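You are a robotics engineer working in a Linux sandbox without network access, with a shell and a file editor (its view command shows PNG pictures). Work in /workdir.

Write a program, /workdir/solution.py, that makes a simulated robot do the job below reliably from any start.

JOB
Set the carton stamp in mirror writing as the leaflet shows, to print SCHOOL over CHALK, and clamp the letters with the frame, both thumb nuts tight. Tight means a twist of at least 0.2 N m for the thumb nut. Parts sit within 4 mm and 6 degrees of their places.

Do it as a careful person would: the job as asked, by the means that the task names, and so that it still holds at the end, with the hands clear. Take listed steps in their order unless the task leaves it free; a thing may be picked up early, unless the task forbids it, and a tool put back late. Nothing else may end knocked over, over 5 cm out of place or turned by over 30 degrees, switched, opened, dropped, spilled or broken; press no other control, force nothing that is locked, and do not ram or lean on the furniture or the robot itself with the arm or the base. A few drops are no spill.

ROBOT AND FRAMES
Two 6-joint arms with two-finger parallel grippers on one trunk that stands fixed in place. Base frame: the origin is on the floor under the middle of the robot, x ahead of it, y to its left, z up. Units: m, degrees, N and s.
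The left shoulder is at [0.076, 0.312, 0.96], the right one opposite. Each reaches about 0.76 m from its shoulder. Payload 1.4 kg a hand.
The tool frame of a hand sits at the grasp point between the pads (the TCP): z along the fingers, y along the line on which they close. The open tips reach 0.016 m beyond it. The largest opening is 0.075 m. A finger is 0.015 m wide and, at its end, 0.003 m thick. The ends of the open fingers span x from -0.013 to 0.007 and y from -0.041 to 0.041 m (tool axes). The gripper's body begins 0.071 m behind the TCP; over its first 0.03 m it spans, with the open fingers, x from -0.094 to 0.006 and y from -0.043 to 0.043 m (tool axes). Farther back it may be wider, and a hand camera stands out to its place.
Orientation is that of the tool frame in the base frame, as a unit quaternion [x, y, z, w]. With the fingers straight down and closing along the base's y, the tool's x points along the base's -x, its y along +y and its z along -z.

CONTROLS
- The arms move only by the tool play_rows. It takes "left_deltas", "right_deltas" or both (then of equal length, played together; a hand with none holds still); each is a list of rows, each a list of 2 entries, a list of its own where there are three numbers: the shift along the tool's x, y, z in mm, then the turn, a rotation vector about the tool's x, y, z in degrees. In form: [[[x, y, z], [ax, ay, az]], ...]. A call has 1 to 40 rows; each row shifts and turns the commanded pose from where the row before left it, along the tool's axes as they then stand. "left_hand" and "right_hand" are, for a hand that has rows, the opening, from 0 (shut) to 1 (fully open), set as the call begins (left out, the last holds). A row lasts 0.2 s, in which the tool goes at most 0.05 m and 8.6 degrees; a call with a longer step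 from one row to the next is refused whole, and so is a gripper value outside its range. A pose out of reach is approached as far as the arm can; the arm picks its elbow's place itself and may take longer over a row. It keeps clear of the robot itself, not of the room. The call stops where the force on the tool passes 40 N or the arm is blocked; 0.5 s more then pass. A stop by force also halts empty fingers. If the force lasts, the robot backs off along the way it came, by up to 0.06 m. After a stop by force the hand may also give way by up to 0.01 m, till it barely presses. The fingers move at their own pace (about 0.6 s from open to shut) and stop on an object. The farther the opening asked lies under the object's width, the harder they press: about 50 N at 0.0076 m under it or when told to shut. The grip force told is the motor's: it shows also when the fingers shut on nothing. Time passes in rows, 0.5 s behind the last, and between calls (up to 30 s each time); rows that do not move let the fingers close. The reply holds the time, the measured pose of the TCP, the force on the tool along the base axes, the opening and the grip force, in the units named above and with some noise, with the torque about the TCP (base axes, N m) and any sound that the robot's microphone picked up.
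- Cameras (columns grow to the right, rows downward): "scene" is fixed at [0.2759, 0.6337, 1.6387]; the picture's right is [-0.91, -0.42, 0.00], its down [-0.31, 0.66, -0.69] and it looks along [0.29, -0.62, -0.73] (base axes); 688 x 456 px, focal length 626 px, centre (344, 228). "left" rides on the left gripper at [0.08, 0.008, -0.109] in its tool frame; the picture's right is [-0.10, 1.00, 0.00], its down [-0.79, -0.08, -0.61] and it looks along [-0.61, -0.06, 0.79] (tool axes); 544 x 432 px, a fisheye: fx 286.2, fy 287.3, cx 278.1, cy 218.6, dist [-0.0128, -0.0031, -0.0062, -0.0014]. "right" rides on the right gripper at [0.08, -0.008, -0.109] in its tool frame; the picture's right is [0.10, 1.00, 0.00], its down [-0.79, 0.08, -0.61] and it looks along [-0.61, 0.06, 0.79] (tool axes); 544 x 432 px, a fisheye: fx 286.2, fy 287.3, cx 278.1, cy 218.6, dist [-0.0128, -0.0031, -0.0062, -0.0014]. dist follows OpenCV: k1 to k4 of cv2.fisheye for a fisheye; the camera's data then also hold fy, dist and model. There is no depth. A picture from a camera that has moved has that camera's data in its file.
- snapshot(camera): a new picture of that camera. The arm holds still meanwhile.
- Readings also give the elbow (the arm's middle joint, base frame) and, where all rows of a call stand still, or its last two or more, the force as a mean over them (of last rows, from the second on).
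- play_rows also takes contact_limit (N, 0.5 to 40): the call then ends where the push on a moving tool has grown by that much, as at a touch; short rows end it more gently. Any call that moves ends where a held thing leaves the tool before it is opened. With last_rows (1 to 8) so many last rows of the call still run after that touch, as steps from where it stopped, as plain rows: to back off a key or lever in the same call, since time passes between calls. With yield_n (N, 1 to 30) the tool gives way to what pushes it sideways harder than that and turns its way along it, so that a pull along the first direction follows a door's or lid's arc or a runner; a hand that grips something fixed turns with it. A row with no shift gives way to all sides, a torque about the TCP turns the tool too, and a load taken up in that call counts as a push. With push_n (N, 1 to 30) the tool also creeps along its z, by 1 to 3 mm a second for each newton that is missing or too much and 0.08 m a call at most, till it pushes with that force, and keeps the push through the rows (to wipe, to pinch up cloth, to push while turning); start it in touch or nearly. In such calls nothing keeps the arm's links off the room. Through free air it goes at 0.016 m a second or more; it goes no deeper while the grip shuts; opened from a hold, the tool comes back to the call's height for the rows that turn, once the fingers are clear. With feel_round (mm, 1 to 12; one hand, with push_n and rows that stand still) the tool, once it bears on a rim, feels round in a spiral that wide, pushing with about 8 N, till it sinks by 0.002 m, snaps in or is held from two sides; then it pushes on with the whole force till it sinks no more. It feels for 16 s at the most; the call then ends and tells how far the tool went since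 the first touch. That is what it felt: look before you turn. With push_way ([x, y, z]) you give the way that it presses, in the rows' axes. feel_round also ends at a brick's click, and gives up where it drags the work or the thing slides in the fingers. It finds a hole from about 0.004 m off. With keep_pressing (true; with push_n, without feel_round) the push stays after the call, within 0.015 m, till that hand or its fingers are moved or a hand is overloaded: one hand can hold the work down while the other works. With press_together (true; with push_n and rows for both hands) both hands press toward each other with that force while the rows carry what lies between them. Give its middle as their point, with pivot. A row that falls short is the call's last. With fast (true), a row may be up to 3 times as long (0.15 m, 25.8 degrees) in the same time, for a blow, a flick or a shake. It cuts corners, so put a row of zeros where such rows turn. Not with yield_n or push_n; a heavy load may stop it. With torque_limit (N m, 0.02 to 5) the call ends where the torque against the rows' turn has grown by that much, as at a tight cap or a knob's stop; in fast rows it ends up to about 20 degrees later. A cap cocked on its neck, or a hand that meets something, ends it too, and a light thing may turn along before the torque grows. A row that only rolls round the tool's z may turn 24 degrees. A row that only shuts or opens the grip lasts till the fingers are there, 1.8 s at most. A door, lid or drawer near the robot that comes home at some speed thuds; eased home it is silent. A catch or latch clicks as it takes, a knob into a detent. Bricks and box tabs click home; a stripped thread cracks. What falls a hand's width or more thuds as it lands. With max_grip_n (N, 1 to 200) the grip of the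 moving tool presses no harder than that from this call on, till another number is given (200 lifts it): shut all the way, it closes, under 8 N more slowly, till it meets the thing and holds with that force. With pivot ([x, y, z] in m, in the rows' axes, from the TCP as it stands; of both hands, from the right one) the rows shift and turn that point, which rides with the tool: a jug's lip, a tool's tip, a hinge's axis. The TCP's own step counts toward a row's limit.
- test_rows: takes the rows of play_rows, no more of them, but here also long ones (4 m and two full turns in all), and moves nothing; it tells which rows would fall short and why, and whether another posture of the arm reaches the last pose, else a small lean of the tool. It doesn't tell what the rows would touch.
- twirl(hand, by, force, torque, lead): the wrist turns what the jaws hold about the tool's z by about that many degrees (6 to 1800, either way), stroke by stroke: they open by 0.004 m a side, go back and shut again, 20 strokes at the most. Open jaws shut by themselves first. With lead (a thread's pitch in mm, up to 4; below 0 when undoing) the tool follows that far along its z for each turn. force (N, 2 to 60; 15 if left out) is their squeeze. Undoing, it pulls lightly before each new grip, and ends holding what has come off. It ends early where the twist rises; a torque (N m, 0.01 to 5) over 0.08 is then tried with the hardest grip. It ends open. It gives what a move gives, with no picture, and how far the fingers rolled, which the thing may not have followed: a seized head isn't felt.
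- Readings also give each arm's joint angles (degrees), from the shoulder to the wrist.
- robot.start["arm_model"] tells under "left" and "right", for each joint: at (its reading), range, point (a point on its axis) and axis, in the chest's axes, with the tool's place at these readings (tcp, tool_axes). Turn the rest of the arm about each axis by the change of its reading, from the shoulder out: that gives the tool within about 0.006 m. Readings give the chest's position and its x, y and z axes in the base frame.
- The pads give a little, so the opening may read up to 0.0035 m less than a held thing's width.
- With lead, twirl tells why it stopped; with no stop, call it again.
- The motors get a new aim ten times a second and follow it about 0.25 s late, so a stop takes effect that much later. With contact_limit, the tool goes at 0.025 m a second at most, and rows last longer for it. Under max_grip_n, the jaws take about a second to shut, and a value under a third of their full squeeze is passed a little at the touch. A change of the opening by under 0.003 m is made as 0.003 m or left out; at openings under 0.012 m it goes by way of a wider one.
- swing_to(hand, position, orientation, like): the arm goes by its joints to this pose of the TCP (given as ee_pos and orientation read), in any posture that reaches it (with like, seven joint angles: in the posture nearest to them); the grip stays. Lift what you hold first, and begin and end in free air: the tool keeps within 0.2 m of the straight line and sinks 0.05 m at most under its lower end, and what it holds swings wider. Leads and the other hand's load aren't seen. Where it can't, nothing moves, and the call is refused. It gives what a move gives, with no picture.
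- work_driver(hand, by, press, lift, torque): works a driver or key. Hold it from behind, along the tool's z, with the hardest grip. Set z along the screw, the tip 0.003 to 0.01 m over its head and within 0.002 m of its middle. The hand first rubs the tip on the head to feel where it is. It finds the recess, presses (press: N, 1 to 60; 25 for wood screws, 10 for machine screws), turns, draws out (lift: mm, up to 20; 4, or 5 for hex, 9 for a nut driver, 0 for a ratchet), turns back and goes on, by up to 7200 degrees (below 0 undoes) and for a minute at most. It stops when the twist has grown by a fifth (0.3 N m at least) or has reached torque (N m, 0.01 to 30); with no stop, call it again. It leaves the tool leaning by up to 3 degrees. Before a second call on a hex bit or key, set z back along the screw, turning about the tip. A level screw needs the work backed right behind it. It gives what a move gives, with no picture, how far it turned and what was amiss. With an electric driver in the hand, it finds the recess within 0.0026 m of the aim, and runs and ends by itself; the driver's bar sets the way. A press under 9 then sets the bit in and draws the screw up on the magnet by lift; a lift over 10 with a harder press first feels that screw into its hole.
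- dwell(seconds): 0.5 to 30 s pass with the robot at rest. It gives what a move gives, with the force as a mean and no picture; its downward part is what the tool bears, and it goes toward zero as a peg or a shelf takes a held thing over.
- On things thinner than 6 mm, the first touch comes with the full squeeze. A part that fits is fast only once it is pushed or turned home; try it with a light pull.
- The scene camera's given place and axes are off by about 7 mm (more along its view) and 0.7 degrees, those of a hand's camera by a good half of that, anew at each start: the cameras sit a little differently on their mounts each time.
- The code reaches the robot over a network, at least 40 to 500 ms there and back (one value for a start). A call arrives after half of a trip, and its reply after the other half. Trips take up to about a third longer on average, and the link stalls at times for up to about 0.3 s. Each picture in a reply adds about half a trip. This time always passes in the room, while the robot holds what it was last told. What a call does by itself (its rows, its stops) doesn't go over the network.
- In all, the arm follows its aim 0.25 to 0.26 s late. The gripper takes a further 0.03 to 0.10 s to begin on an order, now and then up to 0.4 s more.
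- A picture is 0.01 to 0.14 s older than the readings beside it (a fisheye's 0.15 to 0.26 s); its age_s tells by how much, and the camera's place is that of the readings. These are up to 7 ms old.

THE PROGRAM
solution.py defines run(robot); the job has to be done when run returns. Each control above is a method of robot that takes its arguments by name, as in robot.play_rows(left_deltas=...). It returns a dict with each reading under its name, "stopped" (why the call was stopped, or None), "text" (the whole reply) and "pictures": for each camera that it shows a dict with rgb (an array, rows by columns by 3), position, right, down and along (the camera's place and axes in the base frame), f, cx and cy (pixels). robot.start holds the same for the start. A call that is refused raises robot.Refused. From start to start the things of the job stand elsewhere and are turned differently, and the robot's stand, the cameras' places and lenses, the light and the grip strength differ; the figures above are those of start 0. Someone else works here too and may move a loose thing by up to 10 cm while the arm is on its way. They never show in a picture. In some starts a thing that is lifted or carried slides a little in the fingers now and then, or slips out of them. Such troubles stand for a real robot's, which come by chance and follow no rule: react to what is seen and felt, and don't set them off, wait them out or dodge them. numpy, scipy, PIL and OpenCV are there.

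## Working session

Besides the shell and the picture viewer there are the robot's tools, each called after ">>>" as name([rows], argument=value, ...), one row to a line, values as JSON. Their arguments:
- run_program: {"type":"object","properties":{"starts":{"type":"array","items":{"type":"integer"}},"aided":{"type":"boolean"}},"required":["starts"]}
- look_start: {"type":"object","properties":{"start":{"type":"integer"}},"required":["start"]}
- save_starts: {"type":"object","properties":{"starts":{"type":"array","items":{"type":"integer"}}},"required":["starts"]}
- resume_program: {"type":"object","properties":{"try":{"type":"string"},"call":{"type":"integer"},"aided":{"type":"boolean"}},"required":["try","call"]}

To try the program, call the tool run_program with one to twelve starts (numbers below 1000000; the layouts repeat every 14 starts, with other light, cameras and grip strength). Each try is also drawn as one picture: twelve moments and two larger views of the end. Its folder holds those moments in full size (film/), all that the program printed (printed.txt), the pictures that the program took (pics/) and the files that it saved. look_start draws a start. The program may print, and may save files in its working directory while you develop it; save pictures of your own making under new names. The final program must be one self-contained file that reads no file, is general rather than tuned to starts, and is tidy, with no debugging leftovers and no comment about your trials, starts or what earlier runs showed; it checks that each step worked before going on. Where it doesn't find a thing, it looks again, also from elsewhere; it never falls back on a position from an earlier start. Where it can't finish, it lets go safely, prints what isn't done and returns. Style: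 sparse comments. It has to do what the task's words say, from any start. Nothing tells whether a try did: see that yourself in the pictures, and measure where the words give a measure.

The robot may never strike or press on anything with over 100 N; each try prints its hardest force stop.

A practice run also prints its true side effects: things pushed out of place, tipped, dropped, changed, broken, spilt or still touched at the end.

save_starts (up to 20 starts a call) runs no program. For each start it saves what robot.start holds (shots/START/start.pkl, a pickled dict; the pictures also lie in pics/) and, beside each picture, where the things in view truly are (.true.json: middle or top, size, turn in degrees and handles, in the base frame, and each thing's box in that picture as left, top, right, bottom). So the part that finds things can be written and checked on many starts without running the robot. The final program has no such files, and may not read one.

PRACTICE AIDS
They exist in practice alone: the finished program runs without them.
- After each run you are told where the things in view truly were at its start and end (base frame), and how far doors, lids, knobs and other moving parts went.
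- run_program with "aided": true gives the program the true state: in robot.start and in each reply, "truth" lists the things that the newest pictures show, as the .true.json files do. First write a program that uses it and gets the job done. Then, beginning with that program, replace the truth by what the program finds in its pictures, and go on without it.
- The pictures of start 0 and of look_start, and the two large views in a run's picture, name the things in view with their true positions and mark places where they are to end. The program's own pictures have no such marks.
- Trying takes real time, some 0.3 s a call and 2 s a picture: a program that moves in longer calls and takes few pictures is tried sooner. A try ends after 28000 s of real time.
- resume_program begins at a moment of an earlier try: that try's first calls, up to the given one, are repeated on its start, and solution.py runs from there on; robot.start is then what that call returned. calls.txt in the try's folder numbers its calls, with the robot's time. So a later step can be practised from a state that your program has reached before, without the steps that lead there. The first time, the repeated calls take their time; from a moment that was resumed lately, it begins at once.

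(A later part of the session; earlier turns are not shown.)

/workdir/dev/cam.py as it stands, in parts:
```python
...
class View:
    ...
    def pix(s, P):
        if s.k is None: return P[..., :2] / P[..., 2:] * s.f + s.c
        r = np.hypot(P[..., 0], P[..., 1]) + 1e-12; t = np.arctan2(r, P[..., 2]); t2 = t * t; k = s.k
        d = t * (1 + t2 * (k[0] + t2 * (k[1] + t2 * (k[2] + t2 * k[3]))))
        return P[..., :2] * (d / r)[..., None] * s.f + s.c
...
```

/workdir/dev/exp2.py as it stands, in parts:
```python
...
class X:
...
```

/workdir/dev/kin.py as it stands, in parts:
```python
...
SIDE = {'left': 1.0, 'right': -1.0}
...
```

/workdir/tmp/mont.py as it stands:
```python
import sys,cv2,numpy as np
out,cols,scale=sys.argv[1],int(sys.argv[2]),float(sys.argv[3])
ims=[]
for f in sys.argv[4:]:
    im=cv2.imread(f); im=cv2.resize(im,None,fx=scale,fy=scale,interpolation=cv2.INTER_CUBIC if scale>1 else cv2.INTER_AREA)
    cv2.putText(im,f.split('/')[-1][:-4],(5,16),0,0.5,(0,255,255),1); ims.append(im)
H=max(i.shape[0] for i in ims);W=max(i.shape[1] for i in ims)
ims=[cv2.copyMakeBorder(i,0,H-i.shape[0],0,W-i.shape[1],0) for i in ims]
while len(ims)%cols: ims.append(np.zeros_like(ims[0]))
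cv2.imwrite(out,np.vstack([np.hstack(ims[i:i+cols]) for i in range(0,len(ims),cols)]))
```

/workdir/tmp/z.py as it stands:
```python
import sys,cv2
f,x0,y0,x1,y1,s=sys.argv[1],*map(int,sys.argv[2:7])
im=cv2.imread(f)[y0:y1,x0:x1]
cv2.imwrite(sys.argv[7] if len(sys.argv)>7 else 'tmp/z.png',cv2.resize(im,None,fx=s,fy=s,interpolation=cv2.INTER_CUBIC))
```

View /workdir/tmp/a.png

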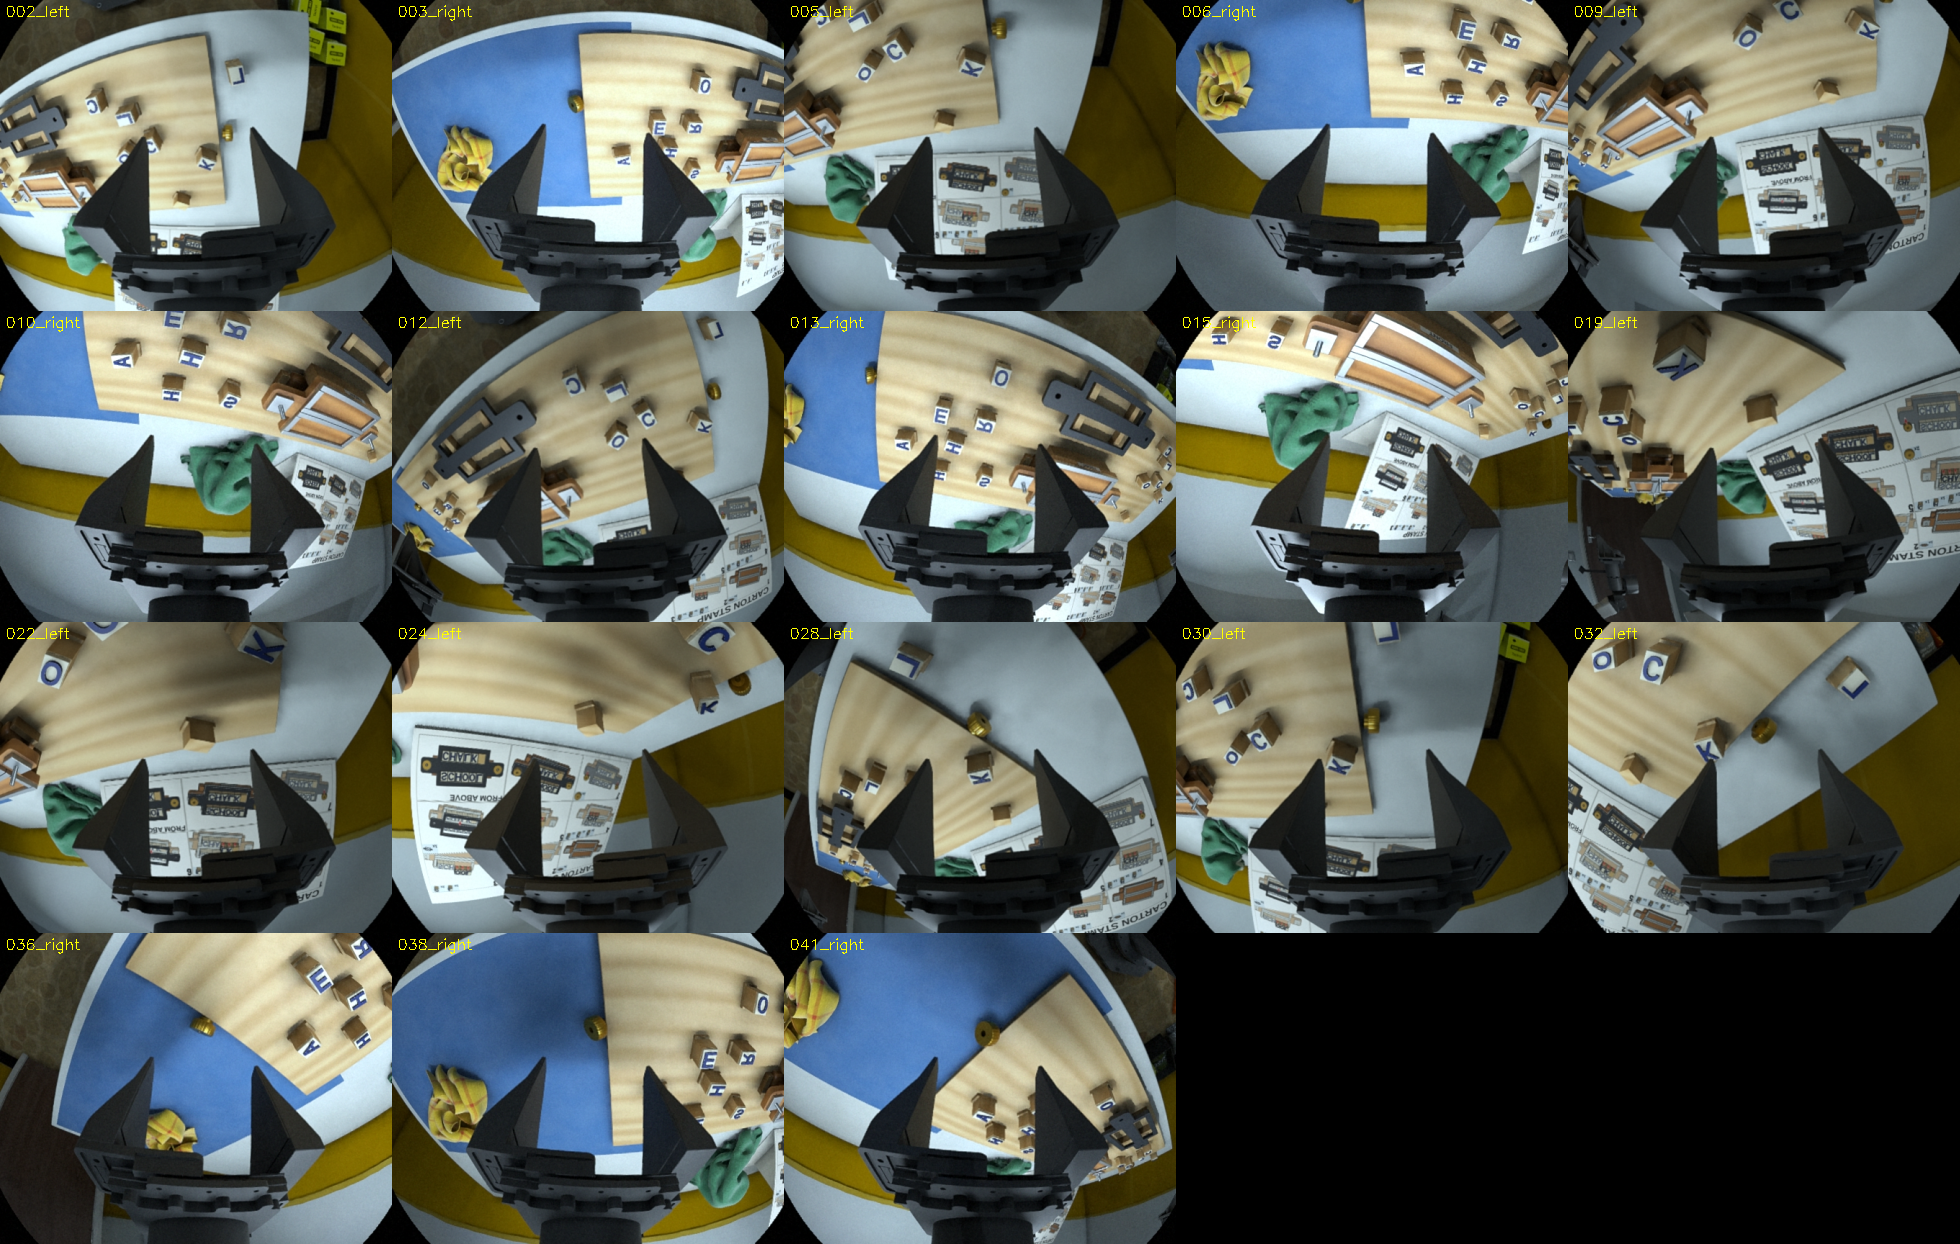

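>>> run_program(starts=[0,2,3,4,5,6,7,8,9,10,11,12], aided=true)

```text
start 0: the program ran to its end; ended at 31 s after 22 calls; force stops 0; side effects: none; picture: runs/009_start0/film.png
truly, at the start (base frame, m): letter s block middle [0.649, -0.081, 0.766], turned -67.0 degrees; letter c block middle [0.529, 0.15, 0.766], turned 1.0 degrees; letter h block middle [0.565, -0.284, 0.766], turned -12.0 degrees; letter o block middle [0.504, 0.098, 0.766], turned -75.0 degrees; letter o block middle [0.652, -0.338, 0.766], turned -26.0 degrees; letter l block middle [0.591, 0.17, 0.766], turned 32.0 degrees; letter c block middle [0.476, 0.158, 0.766], turned -147.0 degrees; letter h block middle [0.42, -0.36, 0.766], turned -90.0 degrees; letter a block middle [0.446, -0.493, 0.755], turned -32.0 degrees; letter l block middle [0.525, 0.207, 0.766], turned -141.0 degrees; letter k block middle [0.423, 0.279, 0.755], turned -98.0 degrees; blank block middle [0.629, 0.049, 0.764], turned -92.0 degrees; clamp frame middle [0.42, -0.12, 0.771], turned -90.0 degrees; thumb nut middle [0.449, 0.064, 0.758], turned -157.0 degrees; thumb nut middle [0.584, -0.463, 0.758], turned 155.0 degrees; letter e block middle [0.49, -0.36, 0.766], turned -90.0 degrees
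truly, at the end (base frame, m): letter s block middle [0.649, -0.081, 0.766], turned -67.0 degrees; letter c block middle [0.529, 0.15, 0.766], turned 1.0 degrees; letter h block middle [0.565, -0.284, 0.766], turned -12.0 degrees; letter o block middle [0.504, 0.098, 0.766], turned -75.0 degrees; letter o block middle [0.652, -0.338, 0.766], turned -26.0 degrees; letter l block middle [0.591, 0.088, 0.766], turned 36.0 degrees; letter c block middle [0.476, 0.158, 0.766], turned -148.0 degrees; letter h block middle [0.42, -0.36, 0.766], turned -90.0 degrees; letter a block middle [0.446, -0.493, 0.755], turned -32.0 degrees; letter l block middle [0.525, 0.207, 0.766], turned -141.0 degrees; blank block middle [0.629, 0.049, 0.764], turned -92.0 degrees; clamp frame middle [0.42, -0.12, 0.771], turned -90.0 degrees; thumb nut middle [0.449, 0.064, 0.758], turned -157.0 degrees; thumb nut middle [0.584, -0.463, 0.758], turned 155.0 degrees; letter e block middle [0.49, -0.36, 0.766], turned -90.0 degrees; letter r block middle [0.49, -0.3, 0.766], turned 0.0 degrees
18 12 30.8

start 2: the program ran to its end; ended at 37 s after 29 calls; force stops 0; side effects: none; picture: runs/009_start2/film.png
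truly, at the start (base frame, m): letter s block middle [0.567, -0.39, 0.766], turned -153.0 degrees; letter c block middle [0.442, 0.204, 0.75], turned 105.0 degrees; letter h block middle [0.434, -0.407, 0.766], turned 179.0 degrees; letter o block middle [0.514, 0.065, 0.766], turned -37.0 degrees; letter o block middle [0.42, -0.35, 0.766], turned -90.0 degrees; letter l block middle [0.581, 0.068, 0.766], turned 25.0 degrees; letter c block middle [0.417, 0.234, 0.755], turned 2.0 degrees; letter h block middle [0.623, -0.382, 0.766], turned -91.0 degrees; letter a block middle [0.527, -0.467, 0.766], turned 179.0 degrees; letter l block middle [0.656, 0.04, 0.766], turned 39.0 degrees; letter k block middle [0.489, 0.175, 0.766], turned -72.0 degrees; blank block middle [0.604, 0.159, 0.764], turned 135.0 degrees; clamp frame middle [0.42, -0.17, 0.771], turned -90.0 degrees; thumb nut middle [0.545, 0.157, 0.758], turned 100.0 degrees; thumb nut middle [0.474, -0.467, 0.758], turned 128.0 degrees; letter e block middle [0.49, -0.41, 0.766], turned -90.0 degrees
truly, at the end (base frame, m): letter s block middle [0.567, -0.39, 0.766], turned -153.0 degrees; letter c block middle [0.442, 0.204, 0.75], turned 105.0 degrees; letter h block middle [0.434, -0.407, 0.766], turned 179.0 degrees; letter o block middle [0.514, 0.065, 0.766], turned -37.0 degrees; letter o block middle [0.42, -0.35, 0.766], turned -90.0 degrees; letter l block middle [0.581, 0.068, 0.766], turned 25.0 degrees; letter c block middle [0.417, 0.234, 0.755], turned 2.0 degrees; letter h block middle [0.623, -0.382, 0.766], turned -91.0 degrees; letter a block middle [0.527, -0.467, 0.766], turned 179.0 degrees; letter l block middle [0.656, 0.04, 0.766], turned 39.0 degrees; letter k block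 middle [0.489, 0.175, 0.766], turned -72.0 degrees; blank block middle [0.604, 0.159, 0.764], turned 135.0 degrees; clamp frame middle [0.42, -0.17, 0.771], turned -90.0 degrees; thumb nut middle [0.545, 0.157, 0.758], turned 100.0 degrees; thumb nut middle [0.474, -0.467, 0.758], turned 128.0 degrees; letter r block middle [0.49, -0.35, 0.766], turned 0.0 degrees
18 15 37.0

start 3: the program ran to its end; ended at 22 s after 22 calls; force stops 0; side effects: none; picture: runs/009_start3/film.png
truly, at the start (base frame, m): letter s block middle [0.588, -0.271, 0.766], turned -8.0 degrees; letter c block middle [0.532, 0.303, 0.766], turned -7.0 degrees; letter h block middle [0.651, -0.189, 0.766], turned 48.0 degrees; letter o block middle [0.487, 0.32, 0.766], turned 27.0 degrees; letter o block middle [0.408, -0.201, 0.766], turned 9.0 degrees; letter l block middle [0.447, 0.201, 0.766], turned -86.0 degrees; letter c block middle [0.631, 0.225, 0.766], turned -159.0 degrees; letter h block middle [0.637, -0.261, 0.766], turned -20.0 degrees; letter a block middle [0.566, -0.362, 0.766], turned 38.0 degrees; letter l block middle [0.517, 0.37, 0.755], turned -21.0 degrees; letter k block middle [0.606, 0.313, 0.766], turned 96.0 degrees; blank block middle [0.483, 0.252, 0.764], turned 82.0 degrees; clamp frame middle [0.42, -0.02, 0.771], turned -90.0 degrees; thumb nut middle [0.473, 0.368, 0.747], turned 19.0 degrees; thumb nut middle [0.406, -0.353, 0.758], turned 58.0 degrees; letter e block middle [0.49, -0.26, 0.766], turned -90.0 degrees
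truly, at the end (base frame, m): letter s block middle [0.588, -0.271, 0.766], turned -8.0 degrees; letter c block middle [0.532, 0.303, 0.766], turned -7.0 degrees; letter h block middle [0.651, -0.189, 0.766], turned 48.0 degrees; letter o block middle [0.487, 0.32, 0.766], turned 27.0 degrees; letter o block middle [0.408, -0.201, 0.766], turned 9.0 degrees; letter l block middle [0.447, 0.201, 0.766], turned -86.0 degrees; letter c block middle [0.631, 0.225, 0.766], turned -159.0 degrees; letter h block middle [0.637, -0.261, 0.766], turned -20.0 degrees; letter a block middle [0.566, -0.362, 0.766], turned 38.0 degrees; letter l block middle [0.517, 0.37, 0.755], turned -21.0 degrees; letter k block middle [0.606, 0.313, 0.766], turned 96.0 degrees; blank block middle [0.483, 0.252, 0.764], turned 82.0 degrees; clamp frame middle [0.42, -0.02, 0.771], turned -90.0 degrees; thumb nut middle [0.473, 0.368, 0.747], turned 19.0 degrees; thumb nut middle [0.406, -0.353, 0.758], turned 58.0 degrees; letter e block middle [0.49, -0.26, 0.766], turned -90.0 degrees
18 12 21.7

start 4: the program ran to its end; ended at 34 s after 29 calls; force stops 0; side effects: none; picture: runs/009_start4/film.png
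truly, at the start (base frame, m): letter s block middle [0.585, -0.317, 0.766], turned 97.0 degrees; letter c block middle [0.676, 0.054, 0.766], turned -28.0 degrees; letter h block middle [0.481, -0.338, 0.766], turned 87.0 degrees; letter o block middle [0.478, 0.229, 0.755], turned -59.0 degrees; letter o block middle [0.692, -0.287, 0.766], turned 15.0 degrees; letter l block middle [0.575, 0.204, 0.755], turned -174.0 degrees; letter c block middle [0.47, 0.07, 0.766], turned -90.0 degrees; letter h block middle [0.487, -0.388, 0.766], turned 103.0 degrees; letter a block middle [0.446, -0.465, 0.766], turned 98.0 degrees; letter l block middle [0.523, 0.056, 0.766], turned 2.0 degrees; letter k block middle [0.693, 0.001, 0.766], turned 49.0 degrees; blank block middle [0.54, 0.203, 0.75], turned 38.0 degrees; clamp frame middle [0.47, -0.17, 0.771], turned -90.0 degrees; thumb nut middle [0.656, 0.157, 0.758], turned -49.0 degrees; thumb nut middle [0.665, -0.455, 0.758], turned 148.0 degrees; letter e block middle [0.54, -0.41, 0.766], turned -90.0 degrees
truly, at the end (base frame, m): letter s block middle [0.585, -0.317, 0.766], turned 97.0 degrees; letter c block middle [0.676, 0.054, 0.766], turned -28.0 degrees; letter h block middle [0.481, -0.338, 0.766], turned 87.0 degrees; letter o block middle [0.478, 0.229, 0.755], turned -59.0 degrees; letter o block middle [0.692, -0.287, 0.766], turned 15.0 degrees; letter l block middle [0.575, 0.204, 0.755], turned -174.0 degrees; letter c block middle [0.47, 0.07, 0.766], turned -90.0 degrees; letter h block middle [0.487, -0.388, 0.766], turned 103.0 degrees; letter a block middle [0.446, -0.465, 0.766], turned 98.0 degrees; letter l block middle [0.523, 0.056, 0.766], turned 2.0 degrees; letter k block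 middle [0.693, 0.001, 0.766], turned 49.0 degrees; blank block middle [0.54, 0.203, 0.75], turned 38.0 degrees; clamp frame middle [0.47, -0.17, 0.771], turned -90.0 degrees; thumb nut middle [0.656, 0.157, 0.758], turned -49.0 degrees; thumb nut middle [0.665, -0.455, 0.758], turned 148.0 degrees; letter e block middle [0.54, -0.41, 0.766], turned -90.0 degrees
18 15 33.8

start 5: the program ran to its end; ended at 39 s after 36 calls; force stops 0; side effects: none; picture: runs/009_start5/film.png
truly, at the start (base frame, m): letter s block middle [0.49, -0.166, 0.766], turned -111.0 degrees; letter c block middle [0.588, 0.259, 0.766], turned 97.0 degrees; letter h block middle [0.596, -0.053, 0.766], turned 115.0 degrees; letter o block middle [0.471, 0.173, 0.766], turned 60.0 degrees; letter o block middle [0.506, -0.278, 0.766], turned 155.0 degrees; letter l block middle [0.446, 0.281, 0.766], turned 71.0 degrees; letter c block middle [0.534, 0.269, 0.766], turned -177.0 degrees; letter h block middle [0.377, -0.267, 0.766], turned -38.0 degrees; letter a block middle [0.422, -0.398, 0.755], turned 25.0 degrees; letter l block middle [0.368, 0.364, 0.75], turned 69.0 degrees; letter k block middle [0.543, 0.366, 0.75], turned -130.0 degrees; blank block middle [0.351, 0.237, 0.764], turned 64.0 degrees; clamp frame middle [0.37, -0.02, 0.771], turned -90.0 degrees; thumb nut middle [0.537, 0.173, 0.758], turned 120.0 degrees; thumb nut middle [0.576, -0.333, 0.758], turned 156.0 degrees; letter e block middle [0.44, -0.26, 0.766], turned -90.0 degrees
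truly, at the end (base frame, m): letter s block middle [0.49, -0.166, 0.766], turned -111.0 degrees; letter c block middle [0.588, 0.259, 0.766], turned 97.0 degrees; letter h block middle [0.596, -0.053, 0.766], turned 115.0 degrees; letter o block middle [0.471, 0.173, 0.766], turned 60.0 degrees; letter o block middle [0.506, -0.278, 0.766], turned 155.0 degrees; letter l block middle [0.446, 0.281, 0.766], turned 71.0 degrees; letter c block middle [0.534, 0.269, 0.766], turned -177.0 degrees; letter h block middle [0.377, -0.267, 0.766], turned -38.0 degrees; letter a block middle [0.422, -0.398, 0.755], turned 25.0 degrees; letter l block middle [0.368, 0.364, 0.75], turned 69.0 degrees; letter k block middle [0.543, 0.366, 0.75], turned -130.0 degrees; blank block middle [0.351, 0.237, 0.764], turned 64.0 degrees; clamp frame middle [0.37, -0.02, 0.771], turned -90.0 degrees; thumb nut middle [0.537, 0.173, 0.758], turned 120.0 degrees; thumb nut middle [0.576, -0.333, 0.758], turned 156.0 degrees; letter e block middle [0.44, -0.26, 0.766], turned -90.0 degrees
18 18 39.4

start 6: the program ran to its end; ended at 23 s after 22 calls; force stops 0; side effects: none; picture: runs/009_start6/film.png
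truly, at the start (base frame, m): letter s block middle [0.558, -0.319, 0.766], turned -74.0 degrees; letter c block middle [0.534, 0.207, 0.755], turned 1.0 degrees; letter h block middle [0.64, -0.339, 0.766], turned -35.0 degrees; letter o block middle [0.61, 0.054, 0.766], turned -162.0 degrees; letter o block middle [0.426, -0.416, 0.766], turned 126.0 degrees; letter l block middle [0.519, 0.157, 0.766], turned 165.0 degrees; letter c block middle [0.639, -0.008, 0.766], turned -89.0 degrees; letter h block middle [0.58, -0.409, 0.766], turned 127.0 degrees; letter a block middle [0.492, -0.514, 0.766], turned -34.0 degrees; letter l block middle [0.562, 0.137, 0.766], turned 166.0 degrees; letter k block middle [0.47, 0.136, 0.766], turned 24.0 degrees; blank block middle [0.644, 0.102, 0.764], turned 6.0 degrees; clamp frame middle [0.42, -0.17, 0.771], turned -90.0 degrees; thumb nut middle [0.42, 0.201, 0.747], turned -78.0 degrees; thumb nut middle [0.569, -0.466, 0.758], turned 18.0 degrees; letter e block middle [0.49, -0.41, 0.766], turned -90.0 degrees
truly, at the end (base frame, m): letter s block middle [0.558, -0.319, 0.766], turned -74.0 degrees; letter c block middle [0.534, 0.207, 0.755], turned 1.0 degrees; letter h block middle [0.64, -0.339, 0.766], turned -35.0 degrees; letter o block middle [0.61, 0.054, 0.766], turned -162.0 degrees; letter o block middle [0.426, -0.416, 0.766], turned 126.0 degrees; letter l block middle [0.519, 0.157, 0.766], turned 165.0 degrees; letter c block middle [0.639, -0.008, 0.766], turned -89.0 degrees; letter h block middle [0.58, -0.409, 0.766], turned 127.0 degrees; letter a block middle [0.492, -0.514, 0.766], turned -34.0 degrees; letter l block middle [0.562, 0.137, 0.766], turned 166.0 degrees; letter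 k block middle [0.47, 0.136, 0.766], turned 24.0 degrees; blank block middle [0.644, 0.102, 0.764], turned 6.0 degrees; clamp frame middle [0.42, -0.17, 0.771], turned -90.0 degrees; thumb nut middle [0.569, -0.466, 0.758], turned 18.0 degrees; letter r block middle [0.49, -0.35, 0.766], turned 0.0 degrees; letter e block middle [0.49, -0.41, 0.766], turned -90.0 degrees
18 12 23.2

start 7: the program ran to its end; ended at 33 s after 29 calls; force stops 0; side effects: none; picture: runs/009_start7/film.png
truly, at the start (base frame, m): letter s block middle [0.708, -0.237, 0.766], turned 99.0 degrees; letter c block middle [0.673, 0.152, 0.766], turned 118.0 degrees; letter h block middle [0.707, -0.29, 0.766], turned 36.0 degrees; letter o block middle [0.65, 0.097, 0.766], turned 39.0 degrees; letter o block middle [0.499, -0.318, 0.766], turned 69.0 degrees; letter l block middle [0.493, 0.063, 0.766], turned -159.0 degrees; letter c block middle [0.476, 0.228, 0.766], turned -8.0 degrees; letter h block middle [0.48, -0.371, 0.766], turned 178.0 degrees; letter a block middle [0.432, -0.494, 0.755], turned -180.0 degrees; letter l block middle [0.547, 0.125, 0.766], turned 124.0 degrees; letter k block middle [0.589, 0.263, 0.754], turned 162.0 degrees; blank block middle [0.497, 0.126, 0.764], turned -177.0 degrees; clamp frame middle [0.47, -0.12, 0.771], turned -90.0 degrees; thumb nut middle [0.539, 0.071, 0.758], turned -160.0 degrees; thumb nut middle [0.489, -0.444, 0.758], turned 10.0 degrees; letter e block middle [0.54, -0.36, 0.766], turned -90.0 degrees
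truly, at the end (base frame, m): letter s block middle [0.708, -0.237, 0.766], turned 99.0 degrees; letter c block middle [0.673, 0.152, 0.766], turned 118.0 degrees; letter h block middle [0.707, -0.29, 0.766], turned 36.0 degrees; letter o block middle [0.65, 0.097, 0.766], turned 39.0 degrees; letter o block middle [0.499, -0.318, 0.766], turned 69.0 degrees; letter l block middle [0.493, 0.063, 0.766], turned -159.0 degrees; letter c block middle [0.476, 0.228, 0.766], turned -8.0 degrees; letter h block middle [0.48, -0.371, 0.766], turned 178.0 degrees; letter a block middle [0.432, -0.494, 0.755], turned -180.0 degrees; letter l block middle [0.547, 0.125, 0.766], turned 124.0 degrees; letter k block middle [0.589, 0.263, 0.754], turned 162.0 degrees; blank block middle [0.497, 0.126, 0.764], turned -177.0 degrees; clamp frame middle [0.47, -0.12, 0.771], turned -90.0 degrees; thumb nut middle [0.539, 0.071, 0.758], turned -160.0 degrees; thumb nut middle [0.489, -0.444, 0.758], turned 10.0 degrees; letter e block middle [0.54, -0.36, 0.766], turned -90.0 degrees
18 15 33.3

start 8: the program ran to its end; ended at 41 s after 36 calls; force stops 0; side effects: none; picture: runs/009_start8/film.png
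truly, at the start (base frame, m): letter s block middle [0.645, -0.109, 0.766], turned -98.0 degrees; letter c block middle [0.532, 0.21, 0.766], turned -72.0 degrees; letter h block middle [0.616, -0.238, 0.766], turned -160.0 degrees; letter o block middle [0.441, 0.216, 0.766], turned 73.0 degrees; letter o block middle [0.536, -0.316, 0.766], turned -169.0 degrees; letter l block middle [0.507, 0.111, 0.766], turned -107.0 degrees; letter c block middle [0.561, 0.101, 0.766], turned -54.0 degrees; letter h block middle [0.435, -0.223, 0.766], turned -175.0 degrees; letter a block middle [0.452, -0.441, 0.76], turned -145.0 degrees; letter l block middle [0.629, 0.196, 0.766], turned -70.0 degrees; letter k block middle [0.398, 0.309, 0.75], turned 119.0 degrees; blank block middle [0.424, 0.104, 0.764], turned 122.0 degrees; clamp frame middle [0.42, -0.07, 0.771], turned -90.0 degrees; thumb nut middle [0.495, 0.275, 0.758], turned 4.0 degrees; thumb nut middle [0.519, -0.403, 0.758], turned -14.0 degrees; letter e block middle [0.49, -0.31, 0.766], turned -90.0 degrees
truly, at the end (base frame, m): letter s block middle [0.645, -0.109, 0.766], turned -98.0 degrees; letter c block middle [0.532, 0.21, 0.766], turned -72.0 degrees; letter h block middle [0.616, -0.238, 0.766], turned -160.0 degrees; letter o block middle [0.441, 0.216, 0.766], turned 73.0 degrees; letter o block middle [0.536, -0.316, 0.766], turned -169.0 degrees; letter l block middle [0.507, 0.111, 0.766], turned -107.0 degrees; letter c block middle [0.561, 0.101, 0.766], turned -54.0 degrees; letter h block middle [0.435, -0.223, 0.766], turned -175.0 degrees; letter a block middle [0.452, -0.441, 0.76], turned -145.0 degrees; letter l block middle [0.629, 0.196, 0.766], turned -70.0 degrees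; letter k block middle [0.398, 0.309, 0.75], turned 119.0 degrees; blank block middle [0.424, 0.104, 0.764], turned 122.0 degrees; clamp frame middle [0.42, -0.07, 0.771], turned -90.0 degrees; thumb nut middle [0.495, 0.275, 0.758], turned 4.0 degrees; thumb nut middle [0.519, -0.403, 0.758], turned -14.0 degrees; letter e block middle [0.49, -0.31, 0.766], turned -90.0 degrees
18 18 40.5

start 9: the program ran to its end; ended at 27 s after 22 calls; force stops 0; side effects: none; picture: runs/009_start9/film.png
truly, at the start (base frame, m): letter s block middle [0.626, -0.296, 0.766], turned -43.0 degrees; letter c block middle [0.56, 0.106, 0.766], turned 58.0 degrees; letter h block middle [0.434, -0.353, 0.766], turned -44.0 degrees; letter o block middle [0.489, 0.221, 0.766], turned 22.0 degrees; letter o block middle [0.42, -0.3, 0.766], turned -90.0 degrees; letter l block middle [0.625, 0.111, 0.766], turned 159.0 degrees; letter c block middle [0.54, 0.056, 0.766], turned -48.0 degrees; letter h block middle [0.595, -0.372, 0.766], turned -9.0 degrees; letter a block middle [0.488, -0.487, 0.755], turned 69.0 degrees; letter l block middle [0.442, 0.269, 0.755], turned 179.0 degrees; letter k block middle [0.618, 0.041, 0.766], turned 148.0 degrees; blank block middle [0.557, 0.215, 0.764], turned 88.0 degrees; clamp frame middle [0.42, -0.12, 0.771], turned -90.0 degrees; thumb nut middle [0.42, 0.18, 0.758], turned -90.0 degrees; thumb nut middle [0.388, -0.421, 0.758], turned 170.0 degrees; letter r block middle [0.49, -0.3, 0.766], turned 0.0 degrees
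truly, at the end (base frame, m): letter s block middle [0.626, -0.296, 0.766], turned -43.0 degrees; letter c block middle [0.56, 0.106, 0.766], turned 58.0 degrees; letter h block middle [0.434, -0.353, 0.766], turned -44.0 degrees; letter o block middle [0.489, 0.221, 0.766], turned 22.0 degrees; letter o block middle [0.42, -0.3, 0.766], turned -90.0 degrees; letter l block middle [0.625, 0.111, 0.766], turned 159.0 degrees; letter c block middle [0.54, 0.056, 0.766], turned -48.0 degrees; letter h block middle [0.595, -0.372, 0.766], turned -9.0 degrees; letter a block middle [0.488, -0.487, 0.755], turned 69.0 degrees; letter l block middle [0.442, 0.269, 0.755], turned 179.0 degrees; letter k block middle [0.618, 0.041, 0.766], turned 148.0 degrees; blank block middle [0.557, 0.215, 0.764], turned 88.0 degrees; clamp frame middle [0.42, -0.12, 0.771], turned -90.0 degrees; thumb nut middle [0.42, 0.18, 0.758], turned -90.0 degrees; thumb nut middle [0.388, -0.421, 0.758], turned 170.0 degrees; letter e block middle [0.49, -0.36, 0.766], turned -90.0 degrees
18 12 26.9

start 10: the program ran to its end; ended at 21 s after 22 calls; force stops 0; side effects: none; picture: runs/009_start10/film.png
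truly, at the start (base frame, m): letter s block middle [0.513, -0.248, 0.766], turned 98.0 degrees; letter c block middle [0.54, 0.148, 0.766], turned -9.0 degrees; letter h block middle [0.598, -0.142, 0.766], turned -78.0 degrees; letter o block middle [0.477, 0.359, 0.755], turned -74.0 degrees; letter o block middle [0.565, -0.268, 0.766], turned 7.0 degrees; letter l block middle [0.451, 0.275, 0.766], turned -78.0 degrees; letter c block middle [0.585, 0.191, 0.766], turned -123.0 degrees; letter h block middle [0.594, -0.02, 0.766], turned -157.0 degrees; letter a block middle [0.43, -0.366, 0.766], turned -12.0 degrees; letter l block middle [0.376, 0.215, 0.766], turned 152.0 degrees; letter k block middle [0.461, 0.173, 0.766], turned 50.0 degrees; blank block middle [0.416, 0.375, 0.753], turned 71.0 degrees; clamp frame middle [0.37, -0.02, 0.771], turned -90.0 degrees; thumb nut middle [0.589, 0.277, 0.758], turned -93.0 degrees; thumb nut middle [0.526, -0.362, 0.758], turned 46.0 degrees; letter e block middle [0.44, -0.26, 0.766], turned -90.0 degrees
truly, at the end (base frame, m): letter s block middle [0.513, -0.248, 0.766], turned 98.0 degrees; letter c block middle [0.54, 0.148, 0.766], turned -9.0 degrees; letter h block middle [0.598, -0.142, 0.766], turned -78.0 degrees; letter o block middle [0.477, 0.359, 0.755], turned -74.0 degrees; letter o block middle [0.565, -0.268, 0.766], turned 7.0 degrees; letter l block middle [0.451, 0.275, 0.766], turned -78.0 degrees; letter c block middle [0.585, 0.191, 0.766], turned -123.0 degrees; letter h block middle [0.594, -0.02, 0.766], turned -157.0 degrees; letter a block middle [0.43, -0.366, 0.766], turned -12.0 degrees; letter l block middle [0.376, 0.215, 0.766], turned 152.0 degrees; letter k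 block middle [0.461, 0.173, 0.766], turned 50.0 degrees; blank block middle [0.416, 0.375, 0.753], turned 71.0 degrees; clamp frame middle [0.37, -0.02, 0.771], turned -90.0 degrees; thumb nut middle [0.589, 0.277, 0.758], turned -93.0 degrees; thumb nut middle [0.526, -0.362, 0.758], turned 46.0 degrees; letter e block middle [0.44, -0.26, 0.766], turned -90.0 degrees
18 12 20.7

start 11: the program ran to its end; ended at 22 s after 22 calls; force stops 0; side effects: none; picture: runs/009_start11/film.png
truly, at the start (base frame, m): letter s block middle [0.649, -0.267, 0.766], turned 24.0 degrees; letter c block middle [0.414, 0.306, 0.755], turned -154.0 degrees; letter h block middle [0.637, -0.22, 0.766], turned -70.0 degrees; letter o block middle [0.625, 0.087, 0.766], turned 148.0 degrees; letter o block middle [0.447, -0.251, 0.766], turned 61.0 degrees; letter l block middle [0.503, 0.121, 0.766], turned -30.0 degrees; letter c block middle [0.569, 0.272, 0.766], turned -56.0 degrees; letter h block middle [0.428, -0.294, 0.766], turned -94.0 degrees; letter a block middle [0.338, -0.371, 0.755], turned -102.0 degrees; letter l block middle [0.453, 0.086, 0.766], turned -3.0 degrees; letter k block middle [0.621, 0.14, 0.766], turned 130.0 degrees; blank block middle [0.465, 0.238, 0.764], turned 165.0 degrees; clamp frame middle [0.42, -0.07, 0.771], turned -90.0 degrees; thumb nut middle [0.467, 0.302, 0.747], turned -27.0 degrees; thumb nut middle [0.416, -0.403, 0.758], turned 44.0 degrees; letter e block middle [0.49, -0.31, 0.766], turned -90.0 degrees
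truly, at the end (base frame, m): letter s block middle [0.649, -0.267, 0.766], turned 24.0 degrees; letter c block middle [0.414, 0.306, 0.755], turned -154.0 degrees; letter h block middle [0.637, -0.22, 0.766], turned -70.0 degrees; letter o block middle [0.625, 0.087, 0.766], turned 148.0 degrees; letter o block middle [0.447, -0.251, 0.766], turned 61.0 degrees; letter l block middle [0.503, 0.121, 0.766], turned -30.0 degrees; letter c block middle [0.569, 0.272, 0.766], turned -56.0 degrees; letter h block middle [0.428, -0.294, 0.766], turned -94.0 degrees; letter a block middle [0.338, -0.371, 0.755], turned -102.0 degrees; letter l block middle [0.453, 0.086, 0.766], turned -3.0 degrees; letter k block middle [0.621, 0.14, 0.766], turned 130.0 degrees; blank block middle [0.465, 0.238, 0.764], turned 165.0 degrees; clamp frame middle [0.42, -0.07, 0.771], turned -90.0 degrees; thumb nut middle [0.467, 0.302, 0.747], turned -27.0 degrees; thumb nut middle [0.416, -0.403, 0.758], turned 44.0 degrees; letter e block middle [0.49, -0.31, 0.766], turned -90.0 degrees
18 12 22.4

start 12: the program ran to its end; ended at 42 s after 36 calls; force stops 0; side effects: none; picture: runs/009_start12/film.png
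truly, at the start (base frame, m): letter s block middle [0.606, -0.066, 0.766], turned 157.0 degrees; letter c block middle [0.518, 0.181, 0.766], turned 144.0 degrees; letter h block middle [0.546, -0.366, 0.766], turned -15.0 degrees; letter o block middle [0.6, 0.044, 0.766], turned 148.0 degrees; letter o block middle [0.597, -0.322, 0.766], turned 52.0 degrees; letter l block middle [0.573, 0.108, 0.766], turned 158.0 degrees; letter c block middle [0.593, 0.163, 0.766], turned -101.0 degrees; letter h block middle [0.355, -0.342, 0.766], turned -92.0 degrees; letter a block middle [0.474, -0.444, 0.766], turned -126.0 degrees; letter l block middle [0.362, 0.22, 0.766], turned 47.0 degrees; letter k block middle [0.469, 0.132, 0.766], turned 4.0 degrees; blank block middle [0.515, 0.246, 0.758], turned -47.0 degrees; clamp frame middle [0.37, -0.12, 0.771], turned -90.0 degrees; thumb nut middle [0.459, 0.244, 0.747], turned 124.0 degrees; thumb nut middle [0.287, -0.435, 0.752], turned -95.0 degrees; letter e block middle [0.44, -0.36, 0.766], turned -90.0 degrees
truly, at the end (base frame, m): letter s block middle [0.606, -0.066, 0.766], turned 157.0 degrees; letter c block middle [0.518, 0.181, 0.766], turned 144.0 degrees; letter h block middle [0.546, -0.366, 0.766], turned -15.0 degrees; letter o block middle [0.6, 0.044, 0.766], turned 148.0 degrees; letter o block middle [0.597, -0.322, 0.766], turned 52.0 degrees; letter l block middle [0.573, 0.108, 0.766], turned 158.0 degrees; letter c block middle [0.593, 0.163, 0.766], turned -101.0 degrees; letter h block middle [0.355, -0.342, 0.766], turned -92.0 degrees; letter a block middle [0.474, -0.444, 0.766], turned -126.0 degrees; letter l block middle [0.362, 0.22, 0.766], turned 47.0 degrees; letter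 k block middle [0.469, 0.132, 0.766], turned 4.0 degrees; blank block middle [0.515, 0.246, 0.758], turned -47.0 degrees; clamp frame middle [0.37, -0.12, 0.771], turned -90.0 degrees; thumb nut middle [0.459, 0.244, 0.747], turned 124.0 degrees; thumb nut middle [0.287, -0.435, 0.752], turned -95.0 degrees; letter e block middle [0.44, -0.36, 0.766], turned -90.0 degrees
18 18 41.8
```

```bash
cd /workdir; python tmp/z.py runs/008_start1/pics/028_left.png 220 90 320 190 8 tmp/n1.png;python tmp/z.py runs/008_start1/pics/030_left.png 220 90 320 190 8 tmp/n2.png;python tmp/z.py runs/008_start1/pics/036_right.png 230 80 330 180 8 tmp/n3.png;python tmp/z.py runs/008_start1/pics/041_right.png 230 90 330 190 8 tmp/n4.png; python tmp/mont.py tmp/a.png 2 0.7 tmp/n[1-4].png
```

```text
(no output)
```

View /workdir/tmp/a.png

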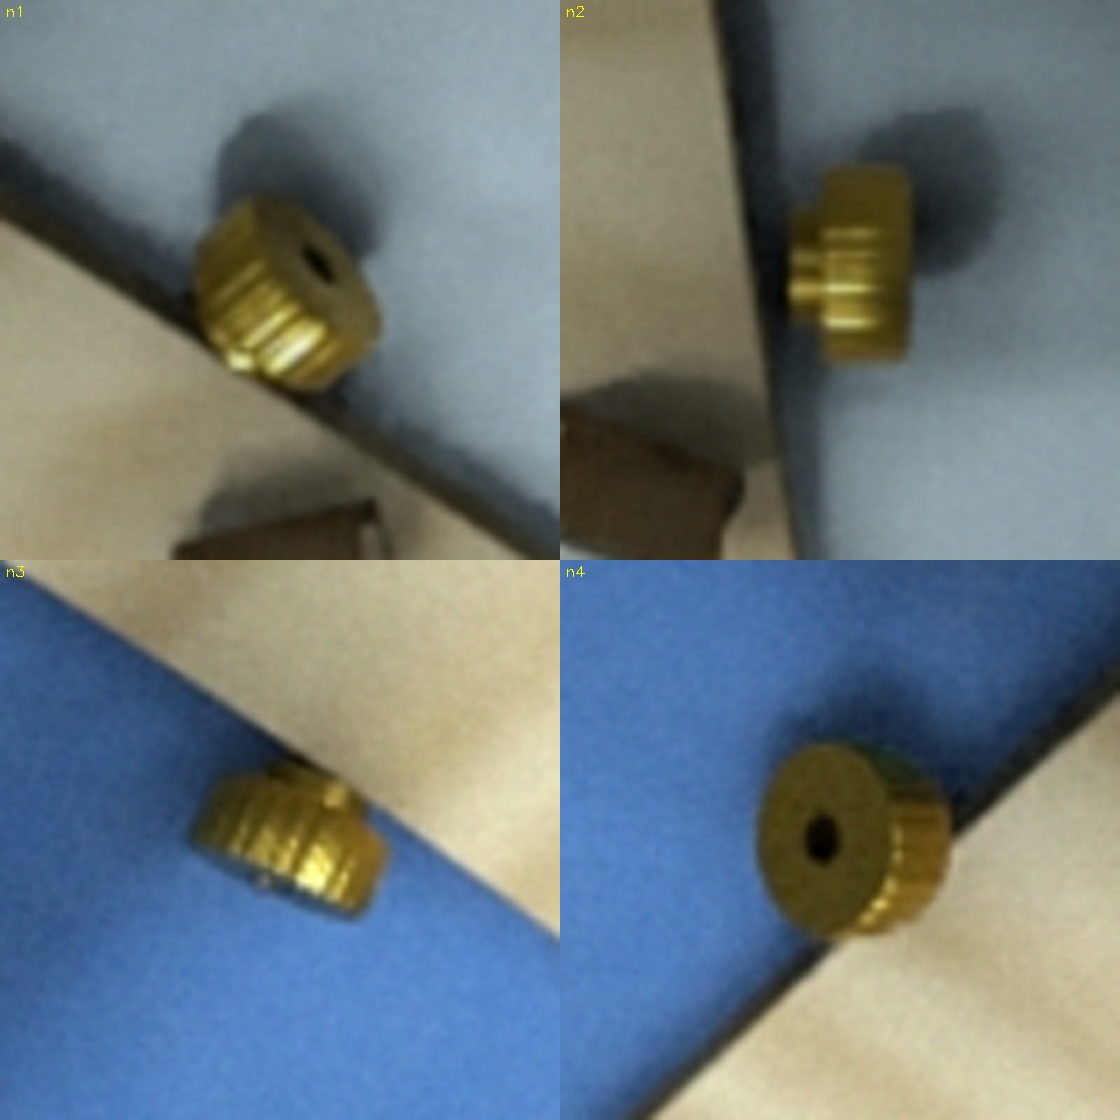

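```bash
cd /workdir; mkdir -p data; for s in 0 2 3 4 5 6 7 8 9 10 11 12; do cp runs/009_start$s/log.pkl data/s$s.pkl; done; cp runs/008_start1/log.pkl data/s1.pkl; cp runs/008_start13/log.pkl data/s13.pkl
cat > dev/fing.py <<'E'
from cam import *
import pickle
np.set_printoptions(precision=2,suppress=True,linewidth=150)
# inner / outer silhouette of both fingers per epipolar plane, in the nominal tool frame
def contour(v,X,img):
    out=[]
    for ang in np.arange(29,56,1.0):
        a=np.radians(ang); ys=np.linspace(-0.9,0.9,1801)
        d=np.c_[-np.sin(a)*np.ones_like(ys),ys,np.cos(a)*np.ones_like(ys)]
        uv=v.pix(d@X[:3,:3]); p=cv2.remap(img,uv[None].astype(np.float32),None,cv2.INTER_CUBIC)[0]
        out.append(p)
    return ys,np.array(out)
ims=[]
for s in (3,6,10):
  log=pickle.load(open(f'../data/s{s}.pkl','rb'))
  for h in SIDE:
    L=[l for l in log if l['cam']==h]
    im=np.max([l['pic']['rgb'] for l in L],0)
    ims.append(cv2.resize(im[150:350,70:490,::-1],None,fx=2,fy=2,interpolation=cv2.INTER_CUBIC))
cv2.imwrite('../tmp/a.png',np.vstack([np.hstack(ims[i:i+2]) for i in (0,2,4)]))
E
cd dev; python fing.py
```

```text
(no output)
```

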